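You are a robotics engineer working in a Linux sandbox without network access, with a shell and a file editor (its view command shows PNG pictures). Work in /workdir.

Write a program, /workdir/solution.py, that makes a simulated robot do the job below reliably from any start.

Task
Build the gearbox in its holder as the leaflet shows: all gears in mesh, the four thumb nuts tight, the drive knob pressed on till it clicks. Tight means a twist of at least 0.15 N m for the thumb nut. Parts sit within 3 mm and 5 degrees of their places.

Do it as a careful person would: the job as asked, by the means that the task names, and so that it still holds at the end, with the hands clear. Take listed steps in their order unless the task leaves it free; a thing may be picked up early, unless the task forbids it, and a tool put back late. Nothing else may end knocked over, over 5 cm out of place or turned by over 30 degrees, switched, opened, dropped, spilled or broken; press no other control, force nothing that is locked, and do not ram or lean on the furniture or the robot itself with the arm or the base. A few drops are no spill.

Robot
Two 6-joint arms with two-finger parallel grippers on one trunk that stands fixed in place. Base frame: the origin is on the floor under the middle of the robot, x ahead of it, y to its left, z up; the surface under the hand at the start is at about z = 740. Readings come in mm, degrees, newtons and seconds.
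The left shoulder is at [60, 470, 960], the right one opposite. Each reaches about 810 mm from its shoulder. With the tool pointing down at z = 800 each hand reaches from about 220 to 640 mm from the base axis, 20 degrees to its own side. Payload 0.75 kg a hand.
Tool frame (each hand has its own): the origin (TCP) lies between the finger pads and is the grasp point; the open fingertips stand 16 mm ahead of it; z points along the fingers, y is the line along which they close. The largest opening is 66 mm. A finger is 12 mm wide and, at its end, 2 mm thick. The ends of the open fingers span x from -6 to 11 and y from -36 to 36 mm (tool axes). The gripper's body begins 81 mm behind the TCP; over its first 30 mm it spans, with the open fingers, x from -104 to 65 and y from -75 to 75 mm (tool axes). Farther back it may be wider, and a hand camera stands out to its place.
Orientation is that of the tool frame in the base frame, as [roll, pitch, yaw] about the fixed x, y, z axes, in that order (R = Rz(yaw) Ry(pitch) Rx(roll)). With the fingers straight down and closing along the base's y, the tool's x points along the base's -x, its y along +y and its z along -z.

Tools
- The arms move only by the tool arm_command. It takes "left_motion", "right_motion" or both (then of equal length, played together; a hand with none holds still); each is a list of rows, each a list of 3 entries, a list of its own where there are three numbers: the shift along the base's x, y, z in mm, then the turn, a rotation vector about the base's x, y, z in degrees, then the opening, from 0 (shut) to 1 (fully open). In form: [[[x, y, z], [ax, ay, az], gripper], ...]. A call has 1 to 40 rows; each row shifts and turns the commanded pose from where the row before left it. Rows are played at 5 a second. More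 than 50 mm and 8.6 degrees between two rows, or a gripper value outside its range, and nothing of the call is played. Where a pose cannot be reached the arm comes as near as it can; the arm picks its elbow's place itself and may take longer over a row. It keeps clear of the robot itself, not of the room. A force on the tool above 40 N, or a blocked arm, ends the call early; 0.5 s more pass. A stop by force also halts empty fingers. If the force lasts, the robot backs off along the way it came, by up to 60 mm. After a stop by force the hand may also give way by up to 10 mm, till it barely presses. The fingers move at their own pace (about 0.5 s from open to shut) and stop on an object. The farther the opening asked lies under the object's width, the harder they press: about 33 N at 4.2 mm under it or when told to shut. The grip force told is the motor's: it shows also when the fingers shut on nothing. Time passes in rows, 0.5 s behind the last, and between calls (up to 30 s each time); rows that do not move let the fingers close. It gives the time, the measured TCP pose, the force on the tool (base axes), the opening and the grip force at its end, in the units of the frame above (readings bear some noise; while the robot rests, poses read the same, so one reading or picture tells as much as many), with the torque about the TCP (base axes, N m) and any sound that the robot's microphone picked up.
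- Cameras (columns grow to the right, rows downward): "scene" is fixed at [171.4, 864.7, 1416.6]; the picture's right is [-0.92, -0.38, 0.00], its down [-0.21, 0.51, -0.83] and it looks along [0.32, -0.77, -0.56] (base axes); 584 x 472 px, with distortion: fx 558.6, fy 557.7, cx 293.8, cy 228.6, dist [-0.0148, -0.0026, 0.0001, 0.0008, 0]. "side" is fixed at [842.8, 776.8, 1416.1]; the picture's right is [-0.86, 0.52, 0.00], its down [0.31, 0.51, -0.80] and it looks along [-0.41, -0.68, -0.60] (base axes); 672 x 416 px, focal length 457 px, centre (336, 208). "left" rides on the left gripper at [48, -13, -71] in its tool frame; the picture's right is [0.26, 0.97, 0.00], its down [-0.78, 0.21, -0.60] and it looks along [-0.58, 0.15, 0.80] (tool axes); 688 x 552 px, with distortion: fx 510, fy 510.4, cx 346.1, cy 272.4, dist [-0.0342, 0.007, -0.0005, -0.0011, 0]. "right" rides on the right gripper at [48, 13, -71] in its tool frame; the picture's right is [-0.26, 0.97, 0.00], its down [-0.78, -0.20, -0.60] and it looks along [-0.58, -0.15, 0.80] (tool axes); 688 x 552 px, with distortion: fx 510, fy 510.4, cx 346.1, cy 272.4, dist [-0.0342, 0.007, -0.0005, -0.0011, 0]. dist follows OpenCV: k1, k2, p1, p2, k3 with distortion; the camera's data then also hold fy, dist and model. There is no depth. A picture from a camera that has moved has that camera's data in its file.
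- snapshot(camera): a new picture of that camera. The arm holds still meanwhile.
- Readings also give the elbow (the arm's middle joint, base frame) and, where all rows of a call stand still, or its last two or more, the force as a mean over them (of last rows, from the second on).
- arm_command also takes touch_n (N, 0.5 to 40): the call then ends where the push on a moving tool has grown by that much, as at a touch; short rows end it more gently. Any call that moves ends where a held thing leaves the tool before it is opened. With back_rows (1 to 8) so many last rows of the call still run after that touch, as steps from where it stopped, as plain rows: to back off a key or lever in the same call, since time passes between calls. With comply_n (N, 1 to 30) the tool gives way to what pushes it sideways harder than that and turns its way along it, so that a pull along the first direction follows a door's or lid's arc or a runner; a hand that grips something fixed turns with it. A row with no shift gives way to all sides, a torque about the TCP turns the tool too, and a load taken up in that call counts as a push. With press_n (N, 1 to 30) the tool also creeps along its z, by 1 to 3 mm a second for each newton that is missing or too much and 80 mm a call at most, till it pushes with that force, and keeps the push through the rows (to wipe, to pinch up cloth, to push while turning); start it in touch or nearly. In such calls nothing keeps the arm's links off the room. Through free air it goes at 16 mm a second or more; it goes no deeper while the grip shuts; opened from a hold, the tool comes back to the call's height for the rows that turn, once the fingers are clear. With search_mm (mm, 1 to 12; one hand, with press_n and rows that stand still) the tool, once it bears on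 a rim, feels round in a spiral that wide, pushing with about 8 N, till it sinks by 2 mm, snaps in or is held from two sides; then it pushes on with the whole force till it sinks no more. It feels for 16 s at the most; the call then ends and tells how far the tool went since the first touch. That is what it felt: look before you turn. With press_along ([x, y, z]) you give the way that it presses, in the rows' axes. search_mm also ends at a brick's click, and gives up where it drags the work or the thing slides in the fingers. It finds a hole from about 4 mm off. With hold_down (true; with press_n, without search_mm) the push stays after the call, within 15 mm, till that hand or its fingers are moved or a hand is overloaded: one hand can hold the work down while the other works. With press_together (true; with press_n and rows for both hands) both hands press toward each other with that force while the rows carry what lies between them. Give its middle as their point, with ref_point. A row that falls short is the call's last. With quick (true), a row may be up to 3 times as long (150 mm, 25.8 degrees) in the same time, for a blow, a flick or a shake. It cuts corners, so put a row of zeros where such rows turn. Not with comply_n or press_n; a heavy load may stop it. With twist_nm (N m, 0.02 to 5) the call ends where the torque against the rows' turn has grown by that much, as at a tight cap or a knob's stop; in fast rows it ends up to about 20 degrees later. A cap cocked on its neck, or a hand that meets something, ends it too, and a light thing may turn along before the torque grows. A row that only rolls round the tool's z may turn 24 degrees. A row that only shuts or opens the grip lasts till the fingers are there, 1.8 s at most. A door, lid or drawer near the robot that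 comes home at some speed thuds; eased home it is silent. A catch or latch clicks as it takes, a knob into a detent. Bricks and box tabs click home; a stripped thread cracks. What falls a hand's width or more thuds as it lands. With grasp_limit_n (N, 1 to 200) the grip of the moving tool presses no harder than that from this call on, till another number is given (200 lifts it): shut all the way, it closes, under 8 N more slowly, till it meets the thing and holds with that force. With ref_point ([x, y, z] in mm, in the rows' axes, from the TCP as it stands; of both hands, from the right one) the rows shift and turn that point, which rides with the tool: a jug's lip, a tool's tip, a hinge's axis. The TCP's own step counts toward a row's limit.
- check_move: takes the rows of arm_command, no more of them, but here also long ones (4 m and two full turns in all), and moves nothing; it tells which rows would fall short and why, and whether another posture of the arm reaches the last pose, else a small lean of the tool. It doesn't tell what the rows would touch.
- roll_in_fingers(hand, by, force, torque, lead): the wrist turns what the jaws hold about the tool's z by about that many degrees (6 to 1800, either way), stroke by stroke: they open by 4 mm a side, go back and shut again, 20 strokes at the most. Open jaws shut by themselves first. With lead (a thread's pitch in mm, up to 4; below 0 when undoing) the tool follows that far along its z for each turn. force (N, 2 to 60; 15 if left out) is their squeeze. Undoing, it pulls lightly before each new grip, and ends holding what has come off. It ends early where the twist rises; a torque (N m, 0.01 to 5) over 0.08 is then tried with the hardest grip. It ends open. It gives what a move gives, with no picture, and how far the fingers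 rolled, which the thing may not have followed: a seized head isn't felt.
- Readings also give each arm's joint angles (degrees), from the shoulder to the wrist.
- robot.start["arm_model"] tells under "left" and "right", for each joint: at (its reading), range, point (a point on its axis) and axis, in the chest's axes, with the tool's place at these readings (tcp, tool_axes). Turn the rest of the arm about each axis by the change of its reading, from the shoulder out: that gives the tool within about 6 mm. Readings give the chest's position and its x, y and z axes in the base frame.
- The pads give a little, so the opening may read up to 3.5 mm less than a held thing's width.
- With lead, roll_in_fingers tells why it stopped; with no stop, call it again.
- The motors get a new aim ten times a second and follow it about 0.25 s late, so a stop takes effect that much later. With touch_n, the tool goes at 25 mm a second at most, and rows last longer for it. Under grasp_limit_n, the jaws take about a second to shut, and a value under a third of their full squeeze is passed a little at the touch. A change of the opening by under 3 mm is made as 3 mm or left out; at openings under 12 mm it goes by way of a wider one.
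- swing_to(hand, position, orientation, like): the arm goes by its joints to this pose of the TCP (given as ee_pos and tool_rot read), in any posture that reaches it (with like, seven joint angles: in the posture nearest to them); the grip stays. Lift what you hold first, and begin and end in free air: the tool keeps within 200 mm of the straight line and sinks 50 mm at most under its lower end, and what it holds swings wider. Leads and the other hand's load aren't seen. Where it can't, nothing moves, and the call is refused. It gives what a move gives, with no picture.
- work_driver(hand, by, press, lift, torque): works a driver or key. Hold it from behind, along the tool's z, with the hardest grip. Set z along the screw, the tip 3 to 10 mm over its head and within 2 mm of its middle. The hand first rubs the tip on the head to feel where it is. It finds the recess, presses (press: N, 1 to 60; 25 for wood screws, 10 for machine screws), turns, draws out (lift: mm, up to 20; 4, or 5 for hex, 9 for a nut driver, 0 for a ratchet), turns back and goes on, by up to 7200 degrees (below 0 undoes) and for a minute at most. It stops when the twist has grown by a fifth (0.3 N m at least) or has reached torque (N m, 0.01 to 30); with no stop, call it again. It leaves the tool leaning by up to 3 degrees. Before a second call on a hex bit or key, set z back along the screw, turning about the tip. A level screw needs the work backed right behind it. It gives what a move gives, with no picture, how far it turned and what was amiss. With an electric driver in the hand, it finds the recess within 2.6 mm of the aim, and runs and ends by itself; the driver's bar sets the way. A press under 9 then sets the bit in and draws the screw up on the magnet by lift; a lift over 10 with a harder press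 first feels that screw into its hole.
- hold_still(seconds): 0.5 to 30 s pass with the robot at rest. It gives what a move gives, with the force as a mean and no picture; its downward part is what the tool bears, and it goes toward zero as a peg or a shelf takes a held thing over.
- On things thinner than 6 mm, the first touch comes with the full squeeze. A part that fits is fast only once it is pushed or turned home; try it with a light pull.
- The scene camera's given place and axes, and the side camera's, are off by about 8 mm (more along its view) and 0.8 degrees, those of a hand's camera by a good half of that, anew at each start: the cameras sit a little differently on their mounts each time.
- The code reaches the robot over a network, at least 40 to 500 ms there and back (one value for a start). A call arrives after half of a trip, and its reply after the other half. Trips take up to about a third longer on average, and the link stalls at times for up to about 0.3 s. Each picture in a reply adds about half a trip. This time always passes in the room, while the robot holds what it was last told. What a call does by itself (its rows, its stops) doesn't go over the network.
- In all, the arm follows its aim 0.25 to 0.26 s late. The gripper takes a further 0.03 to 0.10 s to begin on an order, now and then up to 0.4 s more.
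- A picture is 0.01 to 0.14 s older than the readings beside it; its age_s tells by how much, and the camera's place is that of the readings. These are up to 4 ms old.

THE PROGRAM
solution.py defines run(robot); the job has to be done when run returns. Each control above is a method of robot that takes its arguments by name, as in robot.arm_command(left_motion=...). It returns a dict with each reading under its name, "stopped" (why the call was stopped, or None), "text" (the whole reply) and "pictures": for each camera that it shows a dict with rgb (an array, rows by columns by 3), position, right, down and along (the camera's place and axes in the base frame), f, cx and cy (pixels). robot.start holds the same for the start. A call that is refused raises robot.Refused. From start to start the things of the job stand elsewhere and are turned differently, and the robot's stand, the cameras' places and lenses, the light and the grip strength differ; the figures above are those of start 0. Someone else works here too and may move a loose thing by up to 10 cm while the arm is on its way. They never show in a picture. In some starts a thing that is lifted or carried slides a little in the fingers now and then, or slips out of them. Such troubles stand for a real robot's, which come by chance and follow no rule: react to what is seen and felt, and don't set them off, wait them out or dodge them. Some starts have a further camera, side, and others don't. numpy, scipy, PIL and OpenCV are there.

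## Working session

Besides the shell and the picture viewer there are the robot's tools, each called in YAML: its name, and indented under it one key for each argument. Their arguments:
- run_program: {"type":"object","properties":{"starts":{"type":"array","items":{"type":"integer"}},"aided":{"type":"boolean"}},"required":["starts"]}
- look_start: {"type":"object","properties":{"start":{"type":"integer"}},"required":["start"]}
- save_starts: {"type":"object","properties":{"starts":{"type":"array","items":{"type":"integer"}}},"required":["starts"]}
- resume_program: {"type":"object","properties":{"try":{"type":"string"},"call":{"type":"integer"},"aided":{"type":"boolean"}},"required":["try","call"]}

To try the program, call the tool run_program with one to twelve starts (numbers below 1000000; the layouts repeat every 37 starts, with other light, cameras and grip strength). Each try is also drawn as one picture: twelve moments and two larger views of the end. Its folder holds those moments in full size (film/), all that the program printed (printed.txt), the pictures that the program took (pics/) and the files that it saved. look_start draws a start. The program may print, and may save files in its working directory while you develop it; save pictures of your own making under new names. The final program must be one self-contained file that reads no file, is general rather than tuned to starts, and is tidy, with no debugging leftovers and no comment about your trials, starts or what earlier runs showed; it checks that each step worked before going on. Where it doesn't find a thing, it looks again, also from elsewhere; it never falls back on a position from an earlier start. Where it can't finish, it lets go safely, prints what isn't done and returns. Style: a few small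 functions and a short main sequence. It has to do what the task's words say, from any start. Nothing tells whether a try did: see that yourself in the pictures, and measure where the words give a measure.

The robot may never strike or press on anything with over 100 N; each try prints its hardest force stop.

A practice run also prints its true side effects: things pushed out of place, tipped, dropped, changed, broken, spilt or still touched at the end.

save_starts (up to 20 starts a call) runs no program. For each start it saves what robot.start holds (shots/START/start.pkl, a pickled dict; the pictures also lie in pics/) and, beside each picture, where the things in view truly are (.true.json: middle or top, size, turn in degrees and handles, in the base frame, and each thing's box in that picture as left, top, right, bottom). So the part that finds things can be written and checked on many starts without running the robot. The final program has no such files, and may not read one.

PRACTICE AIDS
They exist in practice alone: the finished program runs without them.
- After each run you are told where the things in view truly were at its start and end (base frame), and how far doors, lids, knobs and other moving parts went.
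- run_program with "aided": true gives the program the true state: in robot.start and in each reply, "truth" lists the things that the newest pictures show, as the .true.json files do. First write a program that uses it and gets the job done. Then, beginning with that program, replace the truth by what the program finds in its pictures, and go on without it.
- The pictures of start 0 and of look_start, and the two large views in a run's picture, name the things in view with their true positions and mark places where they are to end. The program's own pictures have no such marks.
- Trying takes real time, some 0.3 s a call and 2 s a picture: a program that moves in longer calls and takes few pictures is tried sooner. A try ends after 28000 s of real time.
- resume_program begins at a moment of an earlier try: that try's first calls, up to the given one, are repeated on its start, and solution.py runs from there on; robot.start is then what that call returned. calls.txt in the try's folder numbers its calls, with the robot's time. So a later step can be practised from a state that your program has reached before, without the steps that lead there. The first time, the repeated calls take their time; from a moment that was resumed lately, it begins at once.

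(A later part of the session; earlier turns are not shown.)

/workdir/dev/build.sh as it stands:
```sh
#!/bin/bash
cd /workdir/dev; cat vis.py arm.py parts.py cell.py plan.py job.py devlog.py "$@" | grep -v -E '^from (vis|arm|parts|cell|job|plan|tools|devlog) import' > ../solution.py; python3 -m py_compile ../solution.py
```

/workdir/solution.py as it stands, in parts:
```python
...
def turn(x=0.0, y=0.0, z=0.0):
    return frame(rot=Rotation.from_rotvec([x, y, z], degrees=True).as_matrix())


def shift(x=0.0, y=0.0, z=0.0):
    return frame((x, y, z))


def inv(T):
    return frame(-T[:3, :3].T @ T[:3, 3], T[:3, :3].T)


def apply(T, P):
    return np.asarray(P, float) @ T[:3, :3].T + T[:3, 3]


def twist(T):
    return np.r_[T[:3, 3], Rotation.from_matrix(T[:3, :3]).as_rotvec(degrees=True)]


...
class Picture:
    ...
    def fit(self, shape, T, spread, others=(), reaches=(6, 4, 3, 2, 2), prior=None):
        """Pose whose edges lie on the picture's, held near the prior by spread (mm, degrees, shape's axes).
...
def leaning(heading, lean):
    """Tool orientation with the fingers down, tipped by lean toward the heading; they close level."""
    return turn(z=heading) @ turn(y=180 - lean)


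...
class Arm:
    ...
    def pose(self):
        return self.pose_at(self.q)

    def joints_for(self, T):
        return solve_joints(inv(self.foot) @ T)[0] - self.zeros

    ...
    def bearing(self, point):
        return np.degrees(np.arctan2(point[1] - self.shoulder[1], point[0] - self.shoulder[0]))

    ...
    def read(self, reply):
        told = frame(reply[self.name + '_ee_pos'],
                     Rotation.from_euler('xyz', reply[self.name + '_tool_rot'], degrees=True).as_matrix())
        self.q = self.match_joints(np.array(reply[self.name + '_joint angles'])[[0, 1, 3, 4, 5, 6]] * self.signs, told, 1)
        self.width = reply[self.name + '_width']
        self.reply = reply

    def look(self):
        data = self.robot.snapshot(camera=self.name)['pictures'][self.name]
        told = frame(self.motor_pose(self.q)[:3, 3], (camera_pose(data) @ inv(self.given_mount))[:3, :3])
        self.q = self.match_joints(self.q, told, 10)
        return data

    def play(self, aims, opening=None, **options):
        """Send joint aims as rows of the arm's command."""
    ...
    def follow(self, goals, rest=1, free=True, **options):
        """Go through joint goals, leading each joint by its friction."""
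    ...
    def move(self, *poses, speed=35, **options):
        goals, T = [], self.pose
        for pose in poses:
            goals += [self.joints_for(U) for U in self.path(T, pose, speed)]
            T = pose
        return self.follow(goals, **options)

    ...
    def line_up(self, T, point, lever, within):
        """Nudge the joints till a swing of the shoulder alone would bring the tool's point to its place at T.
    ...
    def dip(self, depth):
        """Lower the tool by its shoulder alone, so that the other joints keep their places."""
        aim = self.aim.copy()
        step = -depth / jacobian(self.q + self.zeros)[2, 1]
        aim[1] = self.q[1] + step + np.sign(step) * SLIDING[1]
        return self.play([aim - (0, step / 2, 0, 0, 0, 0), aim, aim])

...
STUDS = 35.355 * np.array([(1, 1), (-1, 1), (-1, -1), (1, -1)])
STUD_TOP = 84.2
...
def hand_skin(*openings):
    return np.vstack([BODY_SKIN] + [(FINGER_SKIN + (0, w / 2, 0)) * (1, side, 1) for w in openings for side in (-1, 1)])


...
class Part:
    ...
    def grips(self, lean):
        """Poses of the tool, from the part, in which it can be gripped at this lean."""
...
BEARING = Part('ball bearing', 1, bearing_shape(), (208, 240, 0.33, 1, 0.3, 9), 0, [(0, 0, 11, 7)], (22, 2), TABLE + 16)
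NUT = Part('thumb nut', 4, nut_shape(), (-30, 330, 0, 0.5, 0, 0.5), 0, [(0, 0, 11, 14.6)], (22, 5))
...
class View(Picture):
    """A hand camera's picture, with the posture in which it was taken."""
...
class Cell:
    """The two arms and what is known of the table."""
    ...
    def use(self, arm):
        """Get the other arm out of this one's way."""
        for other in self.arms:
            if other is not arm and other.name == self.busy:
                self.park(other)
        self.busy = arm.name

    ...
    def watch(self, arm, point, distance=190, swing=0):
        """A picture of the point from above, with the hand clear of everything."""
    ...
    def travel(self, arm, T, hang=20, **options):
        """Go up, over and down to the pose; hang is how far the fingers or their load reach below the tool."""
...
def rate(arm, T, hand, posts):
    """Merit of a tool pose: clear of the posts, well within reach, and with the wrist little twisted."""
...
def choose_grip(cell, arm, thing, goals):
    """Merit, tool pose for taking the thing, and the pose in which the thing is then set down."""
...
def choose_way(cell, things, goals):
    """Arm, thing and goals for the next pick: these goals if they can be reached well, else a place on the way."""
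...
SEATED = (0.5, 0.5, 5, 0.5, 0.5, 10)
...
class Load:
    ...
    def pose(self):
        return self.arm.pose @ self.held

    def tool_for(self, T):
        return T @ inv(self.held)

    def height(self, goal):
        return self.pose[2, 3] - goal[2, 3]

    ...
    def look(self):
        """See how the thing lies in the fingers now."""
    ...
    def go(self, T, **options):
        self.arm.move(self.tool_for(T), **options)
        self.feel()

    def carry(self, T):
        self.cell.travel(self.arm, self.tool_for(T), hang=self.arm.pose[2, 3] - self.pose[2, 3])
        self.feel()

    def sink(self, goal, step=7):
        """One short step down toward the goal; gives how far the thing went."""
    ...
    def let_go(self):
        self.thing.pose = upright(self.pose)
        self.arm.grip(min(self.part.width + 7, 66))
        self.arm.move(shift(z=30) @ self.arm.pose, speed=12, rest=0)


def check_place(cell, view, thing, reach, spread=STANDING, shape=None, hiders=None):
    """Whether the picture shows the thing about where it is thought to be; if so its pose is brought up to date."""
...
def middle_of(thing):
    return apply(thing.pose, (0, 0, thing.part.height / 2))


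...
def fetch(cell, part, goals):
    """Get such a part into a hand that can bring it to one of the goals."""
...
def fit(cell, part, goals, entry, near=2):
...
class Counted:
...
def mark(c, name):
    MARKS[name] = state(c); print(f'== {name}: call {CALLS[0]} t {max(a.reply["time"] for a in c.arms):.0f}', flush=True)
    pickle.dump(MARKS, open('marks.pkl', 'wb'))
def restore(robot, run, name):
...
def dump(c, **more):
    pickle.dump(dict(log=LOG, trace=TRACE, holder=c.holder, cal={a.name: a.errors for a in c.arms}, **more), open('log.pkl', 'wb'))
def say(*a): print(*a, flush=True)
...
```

```bash
cd /workdir/runs; sed -n '/== planet 3/,/== middle/p' 017_start12/printed.txt | cut -c1-150 | grep -v "line "; sed -n '/== planet 6/,/== sun/p' 017_start12/printed.txt | cut -c1-150 | grep -v "line "; sed -n '/== planet 3/,/== middle/p' 017_start27/printed.txt | cut -c1-150 | grep -v "line "
```

```text
== planet 3: call 245 t 377
  place middle carrier [-0.09 -0.07  0.05  0.03 -0.03  0.13] share 0.92 seen 1.00
  grip left merit -4.9 lean 8 swing 13
  place middle carrier [-0.02 -0.05  0.15  0.03 -0.05  0.04] share 0.89 seen 0.72
  at pick [-1.16 -1.37  0.16  0.08 -0.1   0.13]
  closed [-0.97 -1.5   0.23  0.04 -0.07  0.11] 6.7
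  in hand [-1.47  0.43 -0.13 -0.    0.21  1.07] share 0.91 width 6.7
  in hand [ 0.1   0.04 -0.11  0.06 -0.16 -0.19] share 0.90 width 6.7
   dip [-0.92 -1.98 12.79 -0.16  0.11 -0.24] [ 0.04  1.72 -0.52 -0.13  0.49 -0.15]
   sink [-0.48 -1.36 11.93 -0.55  0.46  0.2 ] [-0.16  1.97 -0.14 -0.32  0.24  0.14] [1.3, 0.9, 11.8]
   sink [ 0.52 -1.63 11.47 -0.69  0.18  0.18] [-0.1   1.85 -0.22 -0.48  0.23  0.29] [5.2, -3.4, 10.5]
   sink [ 0.14 -1.29 11.02 -0.57  0.44  0.01] [ 0.14  2.12 -0.36 -0.31  0.31 -0.08] [3.2, -2.7, 12.9]
   sink [ 0.23 -1.   11.08 -0.35  0.38  0.4 ] [ 0.11  1.89 -0.18 -0.14  0.18  0.51] [2.5, -2.3, 9.2]
   sink [ 1.63 -0.63  7.52 -0.26  0.19  0.07] [-0.28  1.89 -0.48 -0.01  0.27 -0.13] [1.5, 0.4, 9.3]
   sink [ 1.14 -0.4   7.83 -0.24  0.22  0.11] [-0.24  2.13 -0.17 -0.16 -0.26 -0.09] [-2.0, 2.6, 9.4]
   sink [ 1.39  0.72  5.31 -0.17  0.1  -0.08] [-0.14  1.85 -0.56 -0.01  0.27 -0.14] [3.1, -2.3, 11.5]
   sink [ 1.87  0.99  4.42 -0.26  0.16  0.07] [ 0.19  2.36 -0.84 -0.24  0.13 -0.  ] [0.5, -0.8, 16.0]
   sink [2.27 1.81 4.68 0.07 0.12 0.02] [ 0.09  2.24 -0.76  0.05 -0.06  0.04] [-2.1, 1.8, 12.5]
   sink [ 1.86  0.74  4.09 -0.28  0.07 -0.31] [-0.17  2.28 -0.61 -0.05 -0.04 -0.41] [0.1, 0.5, 16.4]
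   sink [ 1.4   0.62  4.5  -0.56 -0.03 -0.24] [ 0.05  2.09 -0.47 -0.46 -0.05 -0.  ] [-10.1, 7.9, 8.0]
   sink [ 2.03  0.89  3.91 -0.21  0.15  0.09] [ 0.16  2.36 -0.78 -0.19  0.04 -0.03] [0.2, 0.2, 16.5]
   sink [ 2.52  2.05  3.83  0.17  0.04 -0.1 ] [ 0.03  2.14 -0.62  0.09 -0.24 -0.14] [-4.7, 2.8, 10.3]
   sink [ 1.4  -3.7   3.69 -0.52  0.43 -0.2 ] [-0.51  1.99 -0.07  0.02  0.15 -0.66] [5.3, -2.0, 12.3]
   sink [ 0.13 -3.55  3.97 -0.7   0.62  0.08] [-0.38  1.92 -0.26 -0.29  0.64 -0.18] [9.2, -4.6, 12.4]
   sink [ 1.6  -2.37  3.79 -0.6   0.33  0.26] [-0.32  2.22 -0.49 -0.43  0.27  0.09] [5.3, -1.8, 15.2]
   sink [ 2.9  -2.06  4.03 -0.54  0.17  0.11] [-0.36  2.24 -0.81 -0.46  0.42  0.2 ] [-0.1, 2.4, 8.8]
   sink [ 1.11 -2.09  3.78 -0.59  0.35 -0.08] [-0.3   2.16 -0.39 -0.36  0.25 -0.26] [0.1, 0.9, 11.8]
   sink [ 1.35 -3.33  3.96 -0.51  0.27  0.12] [-0.41  1.79  0.03 -0.35  0.08 -0.19] [-3.8, 3.7, 6.1]
   sink [ 1.02 -1.57  3.85 -0.49  0.24  0.01] [-0.25  2.08 -0.18 -0.35 -0.03 -0.14] [0.9, 0.6, 9.9]
   sink [ 1.07 -0.08  3.84 -0.21  0.25 -0.09] [ 0.1   2.01 -0.4  -0.1   0.11  0.  ] [-9.1, 5.9, 7.0]
  in hand [ 0.51  1.66 -2.22  0.2   0.63 -2.66] share 0.24 width 6.3
   dip [ 0.03  0.34 11.53 -0.31  0.2  -0.38] [-0.15  1.75 -0.5  -0.23  0.58 -0.05]
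   sink [ 0.19 -0.69  8.81 -0.16  0.16 -0.06] [ 0.11  1.57  0.31 -0.11 -0.27 -0.28] [-7.4, 5.6, 2.6]
   sink [ 0.76 -2.19  6.19 -0.4   0.35  0.09] [-0.35  1.78 -0.12 -0.21  0.24 -0.19] [6.3, -3.1, 12.1]
   sink [ 0.79 -2.08  6.18 -0.46  0.36  0.11] [-0.31  2.05 -0.11 -0.26  0.01 -0.13] [-9.8, 7.9, 6.0]
   sink [ 0.26 -1.97  6.45 -0.72  0.15 -0.05] [-0.12  1.8   0.02 -0.49  0.04  0.04] [2.4, -0.5, 8.6]
   sink [ 1.06 -3.04  5.72 -0.44  0.48  0.32] [-0.09  1.99 -0.16 -0.18  0.2  -0.06] [2.6, -0.3, 11.1]
   sink [ 1.45 -2.52  5.8  -0.39  0.51  0.16] [-0.14  1.96 -0.35 -0.    0.41 -0.02] [-5.2, 5.3, 6.8]
   sink [ 0.5  -2.36  5.36 -0.5   0.28  0.18] [-0.28  1.88  0.14 -0.16 -0.11  0.  ] [1.4, -0.6, 9.9]
   sink [ 0.78 -1.16  4.18 -0.86  0.11  0.21] [ 0.04  1.89 -0.44 -0.77  0.32  0.57] [-4.7, 4.5, 6.8]
   sink [ 0.89 -0.81  4.02 -0.44  0.17  0.12] [ 0.17  2.08 -0.18 -0.39 -0.13  0.06] [1.4, -1.5, 12.9]
   sink [ 1.93 -0.39  4.57 -0.07  0.5   0.24] [-0.15  2.14 -0.57  0.28  0.19 -0.03] [-0.7, 1.8, 7.9]
   sink [ 0.82 -2.1   4.07 -0.57  0.32 -0.03] [-0.28  2.04 -0.2  -0.16  0.14 -0.2 ] [4.5, -2.4, 12.6]
   sink [-0.57 -1.79  4.09 -0.52  0.39 -0.02] [-0.2   1.73  0.09 -0.29  0.18  0.16] [6.8, -4.8, 10.7]
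   sink [ 0.89 -1.43  4.26 -0.33  0.29  0.1 ] [-0.3   2.05 -0.06 -0.19 -0.17 -0.15] [-5.0, 4.7, 7.6]
   sink [ 2.13 -1.63  4.23 -0.29  0.19  0.16] [-0.37  1.98 -0.35 -0.22  0.07 -0.15] [0.7, 1.5, 11.0]
   sink [ 0.7  -1.59  4.14 -0.4   0.25 -0.01] [-0.27  1.97  0.05 -0.27 -0.19 -0.22] [3.9, -1.5, 12.3]
   sink [ 0.95 -2.81  4.34 -0.56  0.52  0.14] [-0.39  2.02 -0.45 -0.25  0.56 -0.15] [5.9, -4.0, 11.6]
   sink [ 1.   -1.31  4.18 -0.44  0.35  0.21] [-0.26  2.17 -0.38 -0.28  0.12  0.04] [3.5, -1.6, 14.4]
   sink [ 0.64 -0.04  4.05 -0.33  0.28 -0.23] [ 0.15  2.02 -0.45 -0.17  0.26 -0.06] [2.9, -3.4, 12.6]
  in hand [-2.91 -0.19 -0.79 -0.93  3.94 -4.62] share 0.24 width 6.3
   dip [ 0.29  0.33 11.13  0.05 -0.1  -0.  ] [-0.15  1.39 -0.36 -0.15 -0.21  0.22]
   sink [ 0.02  0.67  7.21 -0.09  0.15 -0.07] [-0.11  1.6   0.02 -0.08 -0.07 -0.19] [2.1, -1.3, 6.1]
   sink [ 0.98 -0.73  4.63 -0.3   0.19  0.17] [ 0.12  1.86 -0.23 -0.06  0.08  0.03] [5.0, -4.5, 9.0]
   sink [ 0.31 -0.23  5.92 -0.21  0.15  0.12] [-0.16  2.    0.28 -0.19 -0.66 -0.03] [-8.5, 6.5, 7.3]
   sink [ 1.44 -0.14  5.02 -0.2  -0.16 -0.01] [-0.14  1.65  0.16 -0.17 -0.48 -0.08] [-4.8, 4.6, 4.1]
   sink [ 1.44 -1.4   3.91 -0.21  0.15  0.23] [ 0.02  1.87  0.05 -0.19 -0.3  -0.05] [4.6, -2.0, 10.9]
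   sink [ 1.2  -0.91  4.4  -0.16  0.1   0.13] [-0.28  1.94  0.24 -0.16 -0.62 -0.14] [-7.1, 6.4, 7.2]
   sink [ 1.55 -0.41  2.75 -0.44 -0.13 -0.05] [-0.09  1.74 -0.19 -0.39 -0.07  0.03] [5.0, -3.2, 11.3]
   sink [ 1.27  0.06  2.99 -0.18  0.08  0.21] [ 0.16  1.99 -0.14 -0.23 -0.31  0.07] [-1.2, 1.5, 11.0]
  inserted True 2.988769430204343
  place middle carrier [-1.15 -0.71  1.9  -0.03  0.   -7.83] share 0.91 seen 1.00
== middle carrier 1: call 333 t 490
== planet 6: call 476 t 688
  place sun gear [-0.06 -0.16 -0.12 -0.03  0.01 -0.  ] share 0.79 seen 1.00
  grip left merit -6.5 lean 25 swing -0
  place sun gear [ 0.47 -0.36 -0.44 -0.04 -0.02  0.15] share 0.84 seen 0.79
  at pick [-0.1   0.65 -1.76 -0.33  0.02 -0.37]
  closed [-0.41  0.32 -1.48 -0.27 -0.16 -0.39] 6.3
  in hand [ 0.31 -0.18 -0.17 -0.36 -0.15 -0.03] share 0.78 width 6.3
  in hand [-0.16  0.14  0.19  0.15  0.01 -0.16] share 0.75 width 6.3
   dip [-0.67 -0.93 12.67 -0.38 -0.13  0.25] [-0.16  1.58 -0.07 -0.03  0.09  0.22]
   sink [ 2.06 -0.58 12.31 -0.71 -0.69  0.75] [ 0.13  1.86  0.07 -0.08  0.39  0.74] [-0.5, -0.8, 10.4]
   sink [-1.09  1.51  6.96  0.05 -0.24  0.18] [-0.1   1.5  -0.48 -0.39  0.47  0.41] [-1.6, 0.1, 2.0]
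   sink [-0.98  1.59  1.5   0.06 -0.15  0.44] [ 0.21  1.6  -0.24 -0.4   0.09  0.62] [0.5, -2.1, 2.3]
  inserted True 1.4963599531959062
  place sun gear [-1.21  1.59  0.88  0.08  0.26  0.88] share 0.81 seen 0.90
== sun gear 1: call 505 t 724
== planet 3: call 257 t 461
  place middle carrier [ 0.17 -0.01 -0.29 -0.    0.01  0.07] share 0.94 seen 1.00
  grip left merit -3.9 lean 0 swing -28
  place middle carrier [-0.09  0.28  0.36  0.04  0.01  0.05] share 0.89 seen 0.54
  at pick [-0.2   0.38 -0.08  0.31  0.26 -0.23]
  closed [ 0.2   0.29  0.13  0.31  0.34 -0.26] 6.5
  in hand [-0.08  0.23 -0.65  0.04  0.04 -0.05] share 0.85 width 6.5
  in hand [-0.6   0.18  0.77 -0.28  0.54  0.65] share 0.78 width 6.5
   dip [ 0.17 -2.04 14.22  0.04 -0.57 -0.22] [-0.02  1.76 -0.51 -0.42  0.54  0.4 ]
   sink [-1.2   1.56  9.21  0.34 -0.36 -0.18] [ 0.43  1.56 -0.03 -0.63 -0.26  0.44] [-1.7, 0.8, 12.9]
   sink [ 0.74  2.37  6.85  0.03 -0.35  0.19] [ 0.13  1.94 -0.2  -0.45 -0.2   0.44] [-7.0, 6.9, 10.7]
   sink [ 1.17  3.04  5.24  0.25 -0.36  0.12] [-0.24  1.93 -0.01 -0.58 -0.57  0.41] [-4.3, 6.0, 11.6]
   sink [ 0.66  4.21  2.73  0.45 -0.25  0.27] [-0.25  1.91 -0.15 -0.6  -0.64  0.55] [-2.9, 5.1, 16.4]
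   sink [ 0.71  4.2   2.6   0.48 -0.25  0.17] [-0.25  1.98 -0.05 -0.6  -0.84  0.45] [-2.2, 5.6, 18.3]
  inserted True 2.6030674185917633
  place middle carrier [ 2.17  3.94  0.43  0.15 -0.33 -5.61] share 0.31 seen 0.96
== middle carrier 1: call 291 t 509
```

```bash
cd /workdir/dev; cat > exp15.py <<'EOF'
def dither_test(robot):
    c=Cell(robot); rng=np.random.default_rng(0); R=[]
    for a,T in ((c.arms[1],shift(520,0,880)@leaning(45,30)),(c.arms[0],shift(450,170,880)@leaning(-38,0))):
        c.use(a); a.move(shift(z=60)@T)
        a.read(robot.swing_to(hand=a.name,position=T[:3,3].tolist(),orientation=Rotation.from_matrix(T[:3,:3]).as_euler('xyz',degrees=True).tolist()))
        q0=a.aim=a.joints_for(T); say(a.name,'swing',q0,'lead',a.aim-a.q,a.reply['time'])
        a.play([q0,q0]); say(' still',a.aim-a.q)
        for name,A,n,hold in (('p2',(0.7,0,1.4,1.3,1.3,1.2),6,2),('p1',(1.2,0,2.2,2.2,2.2,2.0),12,1),('p2s',(0.7,2.2,1.4,1.3,1.3,1.2),10,2),('p1small',(0.6,0,1.2,1.1,1.1,1.0),8,1)):
            E=[]; t0=a.reply['time']
            for k in range(6):
                aim=q0+rng.uniform(-.7,.7,6)*(np.array(A)>0); s=(-1)**k
                a.play([aim+s*(-1)**i*np.array(A)*(1-i/n) for i in range(n) for _ in range(hold)]+[aim]); E.append(aim-a.q)
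            E=np.array(E); say(name,'mean',E.mean(0),'std',E.std(0),'alt',(E[::2].mean(0)-E[1::2].mean(0))/2,'t %.1f'%((a.reply['time']-t0)/6))
        aim=a.aim.copy(); Q=[]
        for k in range(16):
            aim=aim+(0.2 if k<9 else -0.2)*np.array([.5,1.5,1,1,1,1]); a.play([aim]); say('  step',aim-q0,a.q-q0,a.reply[a.name+'_contact_force'],a.reply[a.name+'_moment'])
    return c

def stroke_plan(cell, thing, T):
    posts, hand, best = cell.posts(thing), hand_skin(22, 32), (0, None)
    for arm in cell.arms:
        for lean in (0, 15, 25, 35, 45, 55):
            heads = arm.bearing(T[:3, 3]) + np.arange(-120, 121, 8.)
            ok = [rate(arm, shift(*T[:3, 3]) @ turn(z=h) @ NUT.grips(lean)[0], hand, posts) > -14 for h in heads]
            run = 0
            for h, good in zip(heads, ok):
                run = run + 1 if good else 0
                if run - lean / 20 > best[0]: best = (run - lean / 20, arm, lean, h, h - 8 * (run - 1))
    return best[1:]

def nut_test(robot):
    c=restore(robot,'017_start12','cover 1'); H=c.holder
    try:
        b,view=fit(c,BEARING,[H@shift(z=86)],13.5,1.5); b.pose=H@shift(z=79); check_place(c,view,b,10,SEATED); mark(c,'bearing')
        S=H@shift(*STUDS[1],STUD_TOP)
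        load,goal=fetch(c,NUT,[S@shift(z=-4)]); arm=load.arm
        load.carry(shift(z=18)@goal); load.look(); load.go(shift(z=10)@goal,speed=5)
        arm.line_up(load.tool_for(shift(z=4)@goal),load.held[:3,3],0,0.7); arm.dip(load.height(goal)-1)
        for k in range(2): load.sink(shift(z=-6)@goal,6)
        load.look(); say('nut foot over stud top',load.height(S)); mark(c,'nut on')
        load.let_go(); n=load.thing; n.built=True
        check_place(c,c.watch(arm,middle_of(n)),n,10,SEATED); say('free',twist(inv(S)@n.pose)); mark(c,'nut free')
        arm,lean,h0,h1=stroke_plan(c,n,n.pose); say(arm.name,lean,h0,h1); c.use(arm)
        for rnd in range(4):
            G=lambda h: shift(S[0,3],S[1,3],n.pose[2,3])@turn(z=h)@NUT.grips(lean)[0]
            if rnd==0: c.travel(arm,shift(z=20)@G(h0),opening=32); arm.move(G(h0),speed=6)
            hs=np.linspace(h0,h1,int(abs(h1-h0)/8)+1)
            for k in range(3):
                say('  before',twist(inv(G(h0))@arm.pose))
                arm.play([arm.aim],0,grasp_limit_n=15)
                arm.follow([arm.joints_for(shift(z=-2)@G(h)) for h in hs[1:]],free=False)
                r=arm.reply; M=np.array(r[arm.name+'_moment'])
                say('  turned',twist(inv(G(h1))@arm.pose),'w',arm.width,r[arm.name+'_grip_force'],r[arm.name+'_contact_force'],M,'tz %.2f'%(M@arm.pose[:3,2]),'t',r['time'],r['stopped'],r['text'][-150:] if 'ound' in r['text'] else '')
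                arm.play([arm.aim],32)
                arm.follow([arm.joints_for(G(h)) for h in hs[::-1][1:]])
            check_place(c,View(arm),n,10,SEATED); say('round',rnd,twist(inv(S)@n.pose)); mark(c,'round %d'%rnd)
    finally: dump(c)

def run(robot):
    robot=Counted(robot)
    if robot.start['time']>100: nut_test(robot)
    else: dump(dither_test(robot))
EOF
./build.sh exp15.py; cat > t2.py <<'EOF'
import sys; sys.argv=['x']
exec(open('../solution.py').read())
c=restore(None,'017_start12','cover 1'); H=c.holder
import time
for p,g in ((BEARING,H@shift(z=86)),(NUT,H@shift(*STUDS[1],80))):
    t=time.time(); w=choose_way(c,[x for x in c.things if x.part is p],[g]); print(w[0].name,w[1].pose[:3,3],w[2][0][:3,3],choose_grip(c,w[0],w[1],w[2])[0],time.time()-t)
for s in STUDS:
    r=stroke_plan(c,None,H@shift(*s,76)); print(r[0].name,r[1:],np.linalg.norm(apply(H,(*s,0))[:2]-r[0].shoulder[:2]))
EOF
python3 t2.py
```

```text
right [ 467.87 -241.52  755.95] [321.  15. 740.] -3.651173720540367 5.82544469833374
left [317.49  60.75 740.17] [494.76 137.59 834.2 ] -4.750625646915337 0.9648473262786865
left (35, np.float64(38.681758290549325), np.float64(-105.31824170945067)) 604.8955281746619
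left (0, np.float64(82.58235527871435), np.float64(-157.41764472128565)) 547.4013700707634
left (35, np.float64(37.171366478190755), np.float64(-122.82863352180925)) 593.287317178903
left (45, np.float64(17.456739409324875), np.float64(-94.54326059067512)) 646.7149146074291
```

run_program:
  starts: [6]

```text
start 6: the program ran to its end; ended at 226 s after 87 calls; force stops 0; side effects: none; picture: runs/018_start6/film.png
truly, at the start (base frame, mm): output carrier middle [396.0, 133.0, 763.0], turned 60.0 degrees; middle carrier middle [562.0, -127.0, 764.0], turned -45.0 degrees; sun gear middle [543.0, 192.0, 766.0], turned -41.0 degrees; ring gear middle [432.0, 262.0, 755.0], turned 85.0 degrees; planet gear middle [575.0, -273.0, 750.0], turned 47.0 degrees; planet gear middle [384.0, -14.0, 750.0], turned 78.0 degrees; planet gear middle [415.0, -324.0, 750.0], turned 77.0 degrees; ring gear middle [635.0, 311.0, 755.0], turned -171.0 degrees; planet gear middle [646.0, -138.0, 750.0], turned 125.0 degrees; planet gear middle [343.0, -344.0, 750.0], turned 75.0 degrees; planet gear middle [327.0, -18.0, 750.0], turned -99.0 degrees; gearbox cover middle [621.0, -366.0, 753.0], turned -108.0 degrees; ball bearing middle [396.0, -232.0, 759.0], turned -64.0 degrees; thumb nut middle [430.0, -65.0, 747.0], turned -21.0 degrees; thumb nut middle [467.0, 109.0, 747.0], turned -161.0 degrees; thumb nut middle [329.0, 41.0, 747.0], turned -78.0 degrees
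truly, at the end (base frame, mm): output carrier middle [396.0, 133.0, 763.0], turned 60.0 degrees; middle carrier middle [562.0, -127.0, 764.0], turned -45.0 degrees; sun gear middle [543.0, 192.0, 766.0], turned -41.0 degrees; ring gear middle [432.0, 262.0, 755.0], turned 85.0 degrees; planet gear middle [575.0, -273.0, 750.0], turned 47.0 degrees; planet gear middle [384.0, -14.0, 750.0], turned 78.0 degrees; planet gear middle [415.0, -324.0, 750.0], turned 77.0 degrees; ring gear middle [635.0, 311.0, 755.0], turned -171.0 degrees; planet gear middle [646.0, -138.0, 750.0], turned 125.0 degrees; planet gear middle [343.0, -344.0, 750.0], turned 75.0 degrees; planet gear middle [327.0, -18.0, 750.0], turned -99.0 degrees; gearbox cover middle [621.0, -366.0, 753.0], turned -108.0 degrees; ball bearing middle [396.0, -232.0, 759.0], turned -64.0 degrees; thumb nut middle [430.0, -65.0, 747.0], turned -21.0 degrees; thumb nut middle [467.0, 109.0, 747.0], turned -161.0 degrees; thumb nut middle [329.0, 41.0, 747.0], turned -78.0 degrees
[ 0.94  3.33  0.79  0.69  1.44 -0.32] [-1.9, -2.4, -2.6] [0.12, -0.1, 0.02]
left swing [-37.56  32.16  77.78  -0.    70.07   0.44] lead [-0.28 -0.27  0.21  0.41 -0.41 -0.44] 121.0
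 still [-0.19 -0.39  0.07  0.2  -0.33 -0.26]
p2 mean [ 0.06 -0.69 -0.47 -0.05 -0.03  0.  ] std [0.05 0.04 0.29 0.13 0.12 0.15] alt [ 0.01  0.01  0.19  0.   -0.04  0.13] t 3.3
p1 mean [-0.06 -0.84 -0.51 -0.05  0.11 -0.06] std [0.09 0.03 0.2  0.1  0.08 0.1 ] alt [-0.05  0.02 -0.01  0.03 -0.03 -0.08] t 3.7
p2s mean [ 0.06 -1.32 -0.36  0.05  0.02 -0.03] std [0.05 0.16 0.24 0.1  0.18 0.08] alt [-0.04  0.02 -0.02  0.07  0.09 -0.02] t 5.3
p1small mean [ 0.06 -1.55 -0.35 -0.05  0.    0.02] std [0.06 0.05 0.08 0.1  0.17 0.1 ] alt [-0.02 -0.   -0.03  0.06 -0.06 -0.05] t 2.5
  step [ 0.68  0.3   0.71  0.48 -0.09  0.57] [ 0.54  1.51  0.92  0.51 -0.29  0.31] [2.8, -2.1, 0.3] [-0.15, -0.11, -0.01]
  step [0.78 0.6  0.91 0.68 0.11 0.77] [0.56 1.46 1.01 0.77 0.14 0.78] [-2.8, 1.9, -0.1] [-0.15, -0.16, 0.02]
  step [0.88 0.9  1.11 0.88 0.31 0.97] [0.54 1.49 0.99 1.   0.22 0.73] [0.6, -1.5, 2.0] [-0.06, 0.03, 0.01]
  step [0.98 1.2  1.31 1.08 0.51 1.17] [0.76 1.5  1.48 0.97 0.21 1.05] [0.8, -0.4, 2.0] [0.02, 0.06, 0.02]
  step [1.08 1.5  1.51 1.28 0.71 1.37] [0.81 1.68 1.7  1.31 0.39 1.16] [0.5, -0.9, 3.1] [-0.05, -0.06, 0.03]
  step [1.18 1.8  1.71 1.48 0.91 1.57] [0.94 2.19 1.77 1.36 0.91 1.32] [-1.5, 0.8, 0.1] [-0.13, -0.06, 0.05]
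  step [1.28 2.1  1.91 1.68 1.11 1.77] [1.05 2.46 1.97 1.71 0.89 1.37] [-0.5, 0.0, 1.3] [-0.09, -0.12, 0.02]
  step [1.38 2.4  2.11 1.88 1.31 1.97] [1.2  2.89 2.13 1.91 1.34 1.92] [-2.1, 1.4, 1.0] [-0.14, -0.14, 0.05]
  step [1.48 2.7  2.31 2.08 1.51 2.17] [1.35 2.96 2.55 1.92 1.28 2.04] [1.8, -1.8, 2.9] [0.12, 0.19, 0.0]
  step [1.38 2.4  2.11 1.88 1.31 1.97] [1.35 2.99 2.6  1.97 1.21 2.03] [-0.3, 0.2, 1.7] [0.06, 0.16, 0.05]
  step [1.28 2.1  1.91 1.68 1.11 1.77] [1.32 2.95 2.5  1.75 1.27 1.75] [-6.6, 4.1, -0.3] [0.01, -0.14, -0.03]
  step [1.18 1.8  1.71 1.48 0.91 1.57] [1.3  3.   2.29 1.43 1.04 1.64] [-1.7, 1.9, -0.3] [0.13, 0.09, 0.02]
  step [1.08 1.5  1.51 1.28 0.71 1.37] [1.2  2.99 2.2  1.32 0.95 1.46] [-3.7, 3.0, -1.7] [0.17, 0.13, -0.02]
  step [0.98 1.2  1.31 1.08 0.51 1.17] [1.02 3.   1.98 1.31 0.75 1.17] [-2.4, 2.5, -2.0] [0.07, 0.13, 0.03]
  step [0.88 0.9  1.11 0.88 0.31 0.97] [0.98 2.99 1.9  1.07 0.52 1.14] [-1.6, 2.2, -2.9] [0.12, 0.05, -0.04]
  step [0.78 0.6  0.91 0.68 0.11 0.77] [0.75 2.99 1.51 0.92 0.34 0.45] [-1.8, 1.8, -3.4] [0.05, 0.05, -0.03]
```

resume_program:
  try: "017_start12"
  call: 545

```text
start 12: the program ran to its end; ended at 1189 s after 197 calls; force stops 0; side effects: gb nut2 on the floor; picture: runs/019_start12/film.png
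truly, at the start (base frame, mm): output carrier middle [513.0, 438.0, 763.0], turned -53.0 degrees; middle carrier middle [548.0, 226.0, 764.0], turned 138.0 degrees; sun gear middle [678.0, 280.0, 766.0], turned -107.0 degrees; ring gear middle [352.0, 479.0, 755.0], turned 152.0 degrees; planet gear middle [542.0, -325.0, 750.0], turned -76.0 degrees; planet gear middle [400.0, 21.0, 750.0], turned 87.0 degrees; planet gear middle [333.0, -300.0, 750.0], turned -127.0 degrees; ring gear middle [422.0, 289.0, 755.0], turned 165.0 degrees; planet gear middle [375.0, -128.0, 750.0], turned 165.0 degrees; planet gear middle [349.0, 156.0, 750.0], turned -109.0 degrees; planet gear middle [345.0, -8.0, 750.0], turned -174.0 degrees; gearbox cover middle [524.0, -72.0, 753.0], turned -86.0 degrees; ball bearing middle [466.0, -243.0, 759.0], turned -107.0 degrees; thumb nut middle [608.0, 0.0, 747.0], turned 124.0 degrees; thumb nut middle [320.0, 356.0, 747.0], turned 56.0 degrees; thumb nut middle [318.0, 59.0, 747.0], turned 105.0 degrees
truly, at the end (base frame, mm): output carrier middle [529.0, 100.0, 769.0], turned -71.0 degrees; middle carrier middle [529.0, 100.0, 797.0], turned 135.0 degrees; sun gear middle [528.0, 100.0, 829.0], turned -120.0 degrees; ring gear middle [529.0, 100.0, 800.0], turned 90.0 degrees; planet gear middle [512.0, 83.0, 813.0], turned -28.0 degrees; planet gear middle [524.0, 76.0, 783.0], turned 144.0 degrees; planet gear middle [552.0, 93.0, 813.0], turned -90.0 degrees; ring gear middle [529.0, 100.0, 770.0], turned 180.0 degrees; planet gear middle [523.0, 123.0, 813.0], turned 177.0 degrees; planet gear middle [511.0, 115.0, 783.0], turned -98.0 degrees; planet gear middle [552.0, 108.0, 783.0], turned -99.0 degrees; gearbox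 cover middle [529.0, 100.0, 828.0], turned -90.0 degrees; ball bearing middle [552.0, 97.0, 840.0], turned 164.0 degrees; thumb nut middle [608.0, 0.0, 747.0], turned 124.0 degrees; thumb nut middle [320.0, 356.0, 747.0], turned 56.0 degrees; thumb nut middle [62.0, 295.0, 11.0], turned 0.0 degrees
61 -0.14] w 20.7 12.8 [11.7, -9.5, -0.3] [ 0.14  0.15 -0.01] tz 0.01 t 998.1 None 
  before [-0.42 -0.24  2.16 -0.09 -0.4   0.05]
  turned [ 1.74 -0.75  2.74  3.53 -0.41 -0.26] w 0.0 0.1 [6.8, -4.8, -1.1] [0.01 0.09 0.03] tz -0.03 t 1014.5 None 
  before [-0.57  0.99  0.99 -0.38 -0.27 -0.06]
  turned [ 1.29 -0.18  2.22  3.7  -0.28 -0.33] w 0.0 0.0 [12.0, -8.5, -0.6] [0.08 0.18 0.01] tz -0.00 t 1031.0 None 
  place thumb nut [ 2.08 -1.3   1.3   0.02 -0.08 -0.55] share 0.17 seen 1.00
round 0 [-0.61 -0.21 -2.25  0.    0.   17.83]
== round 0: call 703 t 1039
  before [ 0.16  0.04  0.29  0.1  -0.23 -0.2 ]
  turned [ 1.09  0.09  1.42  3.56 -0.18 -0.06] w 0.0 13.6 [12.2, -8.9, -0.4] [0.06 0.16 0.02] tz -0.01 t 1048.0 None 
  before [-0.39  0.26 -1.21 -0.4  -0.25  0.27]
  turned [ 2.09 -0.48  2.37  3.81  0.12 -0.27] w 0.4 0.0 [10.9, -10.0, -0.5] [0.16 0.11 0.04] tz -0.04 t 1064.6 None 
  before [ 0.69 -0.26  0.02  0.09  0.22 -0.14]
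  turned [ 1.7  -1.62  1.4   3.73 -0.05 -0.13] w 0.0 26.1 [7.9, -6.0, -2.5] [0.   0.1  0.04] tz -0.03 t 1081.2 None 
  place thumb nut [ 2.2  -0.56  1.12 -0.05  0.01 -0.45] share 0.19 seen 1.00
round 1 [-0.61 -0.21 -2.25  0.    0.   17.83]
== round 1: call 716 t 1089
  before [-0.19  0.25 -1.18 -0.1  -0.01 -0.04]
  turned [ 0.37 -2.06  2.01  3.74 -0.21 -0.1 ] w 0.0 25.4 [0.2, 0.0, -3.2] [-0.15 -0.14  0.05] tz -0.05 t 1097.8 None 
  before [-0.88  0.14  0.4  -0.07 -0.08  0.16]
  turned [ 1.07 -2.23  0.42  3.63 -0.28 -0.22] w 0.0 26.4 [-1.3, 1.4, -3.1] [-0.15 -0.14  0.  ] tz -0.00 t 1114.3 None 
  before [-0.55  0.4  -0.19 -0.16  0.01 -0.01]
  turned [ 0.66 -0.43  1.51  3.64 -0.22 -0.05] w 0.0 0.2 [8.9, -6.7, -1.5] [0.12 0.07 0.02] tz -0.02 t 1130.7 None 
  place thumb nut [ 2.3  -1.06  0.91 -0.1  -0.03 -0.38] share 0.18 seen 1.00
round 2 [-0.61 -0.21 -2.25  0.    0.   17.83]
== round 2: call 729 t 1138
  before [-0.09 -0.2  -0.67 -0.16 -0.05 -0.05]
  turned [ 1.19 -0.64  1.01  3.64 -0.11 -0.46] w 0.0 0.0 [11.8, -8.8, -1.4] [0.16 0.11 0.03] tz -0.03 t 1147.5 None 
  before [-0.69  0.85 -0.26 -0.12  0.23 -0.3 ]
  turned [ 1.59  0.17  1.53  3.52 -0.29 -0.06] w 0.0 25.4 [9.0, -8.9, -0.9] [-0.02  0.    0.02] tz -0.02 t 1164.0 None 
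  before [-0.56  0.29 -0.78 -0.16  0.01 -0.22]
  turned [ 1.93 -0.66  1.52  3.53 -0.19  0.13] w 0.0 0.0 [8.5, -6.6, -1.6] [ 0.05 -0.05 -0.01] tz 0.01 t 1180.7 None 
  place thumb nut [ 2.34 -0.4  -0.14 -0.05 -0.04  0.3 ] share 0.12 seen 1.00
round 3 [-0.61 -0.21 -2.25  0.    0.   17.83]
== round 3: call 742 t 1188
```

```bash
cd /workdir/runs; head -24 018_start6/printed.txt | cut -c1-200; sed -n '1,/round 0/p' 019_start12/printed.txt | cut -c1-170 | grep -v "line " | awk 'NR<48 || NR>95'; cd ../dev; python3 - <<'EOF'
from tools import *
D=pickle.load(open('/workdir/runs/019_start12/log.pkl','rb'))
print([(i,l['tag'],l['call']) for i,l in enumerate(D['log'])])
EOF
```

```text
right swing [45.72 48.46 53.31 -0.48 48.24  0.94] lead [ 0.12 -0.33  0.01 -0.22 -0.27  0.3 ] 4.0
 still [ 0.1  -0.33 -0.15 -0.22 -0.13  0.33]
p2 mean [ 0.02 -0.9  -0.39 -0.05 -0.16  0.07] std [0.06 0.13 0.39 0.09 0.22 0.23] alt [ 0.02  0.03 -0.32  0.05  0.2   0.14] t 3.3
p1 mean [-0.01 -1.08 -0.42  0.02 -0.23  0.02] std [0.07 0.03 0.42 0.15 0.25 0.11] alt [ 0.01  0.01 -0.04  0.1   0.07 -0.05] t 3.9
p2s mean [-0.06 -1.63 -0.51 -0.05 -0.17  0.03] std [0.03 0.17 0.5  0.18 0.33 0.24] alt [ 0.01 -0.05 -0.33 -0.01  0.3   0.07] t 5.8
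p1small mean [-0.06 -1.94 -0.08  0.03 -0.47  0.02] std [0.03 0.05 0.17 0.13 0.1  0.06] alt [-0.01 -0.01 -0.05  0.04  0.03 -0.  ] t 2.5
  step [ 0.74  0.3   0.27  0.33  0.69 -0.3 ] [ 0.7   1.89 -0.01  0.06  0.99 -0.51] [5.5, 6.1, 1.8] [-0.17, 0.12, 0.02]
  step [ 0.84  0.6   0.47  0.53  0.89 -0.1 ] [ 0.76  1.89  0.19  0.67  1.4  -0.54] [-5.1, -4.6, -0.5] [0.1, -0.19, 0.05]
  step [0.94 0.9  0.67 0.73 1.09 0.1 ] [1.05 1.91 0.57 0.56 1.24 0.38] [4.1, 3.3, 1.3] [-0.15, 0.17, 0.01]
  step [1.04 1.2  0.87 0.93 1.29 0.3 ] [1.09 1.95 0.66 0.68 1.41 0.46] [2.0, 2.9, 1.1] [-0.01, -0.05, 0.05]
  step [1.14 1.5  1.07 1.13 1.49 0.5 ] [1.11 1.96 1.41 1.01 1.39 0.41] [-3.1, -3.4, 1.6] [0.07, -0.14, 0.05]
  step [1.24 1.8  1.27 1.33 1.69 0.7 ] [1.17 2.07 1.41 1.28 1.9  0.45] [-4.1, -5.5, 1.3] [0.09, -0.15, 0.02]
  step [1.34 2.1  1.47 1.53 1.89 0.9 ] [1.31 2.36 1.52 1.39 1.98 0.87] [0.6, 0.6, 3.4] [-0.02, 0.01, 0.05]
  step [1.44 2.4  1.67 1.73 2.09 1.1 ] [1.45 2.92 1.56 1.5  2.45 1.  ] [-3.8, -5.5, 0.2] [0.12, -0.18, 0.05]
  step [1.54 2.7  1.87 1.93 2.29 1.3 ] [1.48 3.34 1.58 2.11 2.63 0.97] [-5.1, -5.1, 1.2] [0.12, -0.16, -0.02]
  step [1.44 2.4  1.67 1.73 2.09 1.1 ] [1.51 3.41 1.55 1.9  2.75 1.06] [-3.7, -4.3, 1.2] [-0.11, 0.05, 0.0]
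  step [1.34 2.1  1.47 1.53 1.89 0.9 ] [1.5  3.43 1.51 1.8  2.65 1.08] [-4.2, -4.2, 0.8] [-0.07, 0.13, -0.02]
  step [1.24 1.8  1.27 1.33 1.69 0.7 ] [1.33 3.4  1.39 1.57 2.28 0.44] [-1.7, -0.5, -0.7] [-0.15, 0.12, -0.02]
  step [1.14 1.5  1.07 1.13 1.49 0.5 ] [1.21 3.38 1.29 1.49 2.26 0.37] [-4.5, -3.4, -1.1] [-0.08, 0.1, -0.02]
  step [1.04 1.2  0.87 0.93 1.29 0.3 ] [1.18 3.35 1.3  0.93 1.58 0.38] [4.3, 4.3, -1.2] [-0.21, 0.11, 0.01]
  step [0.94 0.9  0.67 0.73 1.09 0.1 ] [1.1  3.35 1.29 0.78 1.26 0.35] [3.3, 3.6, -2.3] [-0.12, 0.19, 0.03]
  step [ 0.84  0.6   0.47  0.53  0.89 -0.1 ] [ 0.94  3.33  0.79  0.69  1.44 -0.32] [-1.9, -2.4, -2.6] [0.12, -0.1, 0.02]
left swing [-37.56  32.16  77.78  -0.    70.07   0.44] lead [-0.28 -0.27  0.21  0.41 -0.41 -0.44] 121.0
 still [-0.19 -0.39  0.07  0.2  -0.33 -0.26]
  place ball bearing [-0.26  0.07 -0.01 -0.01  0.    2.43] share 0.81 seen 1.00
  grip right merit -3.7 lean 0 swing -4
  place ball bearing [ 0.23  0.01 -0.12 -0.01  0.01  2.25] share 0.94 seen 1.00
  at pick [-1.03 -0.33 -0.43 -0.06 -0.15 -0.04]
  closed [-0.86 -0.46 -0.01 -0.05 -0.06 -0.04] 20.4
  in hand [-0.08 -0.27 -0.15 -0.03  0.35 -0.23] share 0.92 width 20.4
  relay to [321.  15. 740.]
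   sink [-4.07  0.81  1.32  0.64  0.73 -0.44] [ 0.36  0.99 -0.88 -0.68 -0.34  0.13] [-5.0, -10.4, 2.9]
   sink [-1.09  0.35 -0.41  0.54  0.23 -0.53] [ 0.35  1.36 -0.38 -0.65 -0.71  0.01] [-5.6, -12.9, 8.6]
  place ball bearing [ 0.57  0.52 -0.11 -0.02  0.01  2.15] share 0.91 seen 1.00
  grip left merit -16.3 lean 15 swing -8
  place ball bearing [-0.2  -0.09 -0.21 -0.01  0.   -0.56] share 0.90 seen 1.00
  at pick [ 0.86  0.07 -0.66 -0.03  0.05 -0.09]
  closed [ 1.89  0.04  0.3  -0.06  0.24 -0.2 ] 20.7
  in hand [ 0.05  0.05 -0.04 -0.05  0.04  0.  ] share 0.98 width 20.7
  in hand [ 0.05  0.04  0.05  0.06 -0.09  0.03] share 0.93 width 20.7
   dip [-0.07 -0.38 14.28 -0.29  0.24  0.1 ] [ 0.25  1.6   0.1  -0.19  0.34  0.27]
   sink [-0.98 -1.38 13.07 -0.51  0.54  0.11] [ 0.15  1.67  0.35 -0.15  0.11  0.25] [1.8, -0.8, 7.7]
   sink [-1.71 -2.02 10.88 -0.69  0.73  0.05] [ 0.13  1.6   0.23 -0.14  0.56  0.18] [5.0, -3.9, 11.0]
   sink [-2.1  -2.28 10.37 -0.78  0.82  0.04] [ 0.12  1.69  0.36 -0.14  0.46  0.18] [5.1, -4.5, 10.3]
   sink [-2.5  -1.53  9.88 -0.72  0.67 -0.05] [ 0.25  1.5   0.37 -0.2   0.5   0.21] [7.7, -6.0, 11.8]
   sink [-0.98 -1.95  9.78 -0.73  0.75  0.25] [ 0.13  1.9   0.07 -0.21  0.45  0.08] [1.8, -1.9, 10.3]
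   sink [-1.72 -1.78  9.88 -0.78  0.79  0.02] [-0.17  1.74  0.   -0.16  0.75  0.19] [3.1, -1.7, 9.7]
   sink [-1.9  -1.74  9.55 -0.58  0.77 -0.17] [ 0.12  1.69  0.43  0.06  0.22 -0.13] [-1.6, 0.9, 9.3]
   sink [-1.78 -2.89  9.36 -0.49  0.69 -0.09] [-0.32  1.31  0.8   0.28  0.11 -0.44] [2.7, -1.9, 9.2]
   sink [-2.41 -2.    8.97 -0.77  0.92 -0.06] [-0.18  1.75  0.27  0.17  0.56 -0.24] [-2.1, 1.7, 10.0]
   sink [-0.77 -1.33  9.3  -0.86  0.52 -0.16] [ 0.22  1.88 -0.18 -0.18  0.65  0.09] [-0.9, 0.1, 8.1]
   sink [-1.7  -1.88  9.28 -0.63  0.74  0.14] [-0.19  1.73  0.41 -0.11  0.21 -0.03] [4.4, -3.7, 10.4]
   sink [-2.04 -1.41  9.17 -0.83  0.54  0.22] [-0.01  1.59  0.27 -0.33  0.47  0.35] [-3.1, 2.0, 7.0]
   sink [-2.69 -2.21  8.98 -0.88  1.02  0.11] [ 0.19  1.8   0.18 -0.11  0.75  0.28] [6.7, -6.4, 13.4]
   sink [-0.67 -0.94  9.31 -0.4   0.59  0.22] [ 0.12  1.74  0.12 -0.02  0.23  0.3 ] [-0.8, -0.1, 8.1]
  in hand [ 0.34  0.08 -0.11  1.29 -0.56  0.04] share 0.34 width 20.4
   dip [ 0.87  0.15 10.84  0.54 -0.43 -0.07] [ 0.1   1.09 -0.25  0.07 -0.23 -0.06]
   sink [-2.54 -1.66  9.18 -0.7   0.67 -0.05] [-0.09  1.51  0.51  0.01  0.33 -0.11] [7.5, -6.2, 12.5]
   sink [-2.13 -1.72  9.07 -0.67  0.61 -0.21] [ 0.2   1.62  0.63 -0.15  0.04 -0.03] [4.8, -5.5, 12.2]
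   sink [-2.05 -1.05  8.96 -0.26  0.56  0.23] [ 0.19  1.35  0.78  0.02 -0.17  0.07] [0.7, -1.0, 8.3]
   sink [-2.61 -2.09  8.68 -0.83  0.87 -0.03] [-0.14  1.71  0.35  0.06  0.52  0.15] [7.4, -5.2, 12.6]
   sink [-1.03 -0.26  8.88 -0.46  0.49 -0.13] [-0.12  1.75  0.08  0.07  0.22 -0.25] [-4.4, 4.4, 6.7]
   sink [-2.47 -1.67  8.39 -0.73  0.74  0.18] [ 0.25  1.66  0.45 -0.06  0.32  0.15] [7.1, -6.5, 13.3]
   sink [-1.42 -1.39  8.4  -0.51  0.37  0.09] [-0.12  1.45  0.62 -0.29 -0.07  0.35] [2.8, -1.5, 9.6]
   sink [-0.87 -0.74  8.77 -0.42  0.44 -0.06] [ 0.18  1.79  0.46 -0.11 -0.26  0.1 ] [-0.1, -0.5, 7.1]
   sink [-0.22  0.86  9.03 -0.09  0.36 -0.17] [ 0.17  1.8   0.07  0.14 -0.16 -0.09] [-0.8, -0.5, 6.6]
   sink [-2.33 -1.23  8.19 -0.91  0.8  -0.21] [-0.07  1.86 -0.04 -0.03  0.76 -0.24] [7.9, -5.1, 12.9]
   sink [-1.04 -0.15  8.61 -0.39  0.67  0.29] [-0.14  1.85 -0.07  0.15  0.36  0.17] [2.3, -0.6, 8.6]
   sink [-1.51 -0.77  8.46 -0.56  0.76  0.12] [ 0.19  1.91  0.06 -0.04  0.35  0.28] [3.9, -3.2, 9.4]
   sink [-1.04  0.05  8.53 -0.34  0.39  0.06] [ 0.25  1.67  0.25 -0.12 -0.02  0.3 ] [-1.5, 1.3, 6.3]
  in hand [ 0.71  1.94 -2.96  2.78 -1.81 -0.03] share 0.36 width 20.4
  before [-0.91  2.09  6.8  -0.54 -1.1  -0.05]
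  turned [ 0.76  0.05  4.47  3.5  -0.61 -0.14] w 20.7 12.8 [11.7, -9.5, -0.3] [ 0.14  0.15 -0.01] tz 0.01 t 998.1 None 
  before [-0.42 -0.24  2.16 -0.09 -0.4   0.05]
  turned [ 1.74 -0.75  2.74  3.53 -0.41 -0.26] w 0.0 0.1 [6.8, -4.8, -1.1] [0.01 0.09 0.03] tz -0.03 t 1014.5 None 
  before [-0.57  0.99  0.99 -0.38 -0.27 -0.06]
  turned [ 1.29 -0.18  2.22  3.7  -0.28 -0.33] w 0.0 0.0 [12.0, -8.5, -0.6] [0.08 0.18 0.01] tz -0.00 t 1031.0 None 
  place thumb nut [ 2.08 -1.3   1.3   0.02 -0.08 -0.55] share 0.17 seen 1.00
round 0 [-0.61 -0.21 -2.25  0.    0.   17.83]
[(0, 'place', 548), (1, 'place', 551), (2, 'held', 558), (3, 'place', 568), (4, 'place', 571), (5, 'held', 579), (6, 'held', 582), (7, 'held', 601), (8, 'held', 620), (9, 'held', 638), (10, 'place', 661), (11, 'place', 663), (12, 'place', 666), (13, 'held', 673), (14, 'held', 676), (15, 'held', 682), (16, 'place', 688), (17, 'place', 703), (18, 'place', 716), (19, 'place', 729), (20, 'place', 742)]
```

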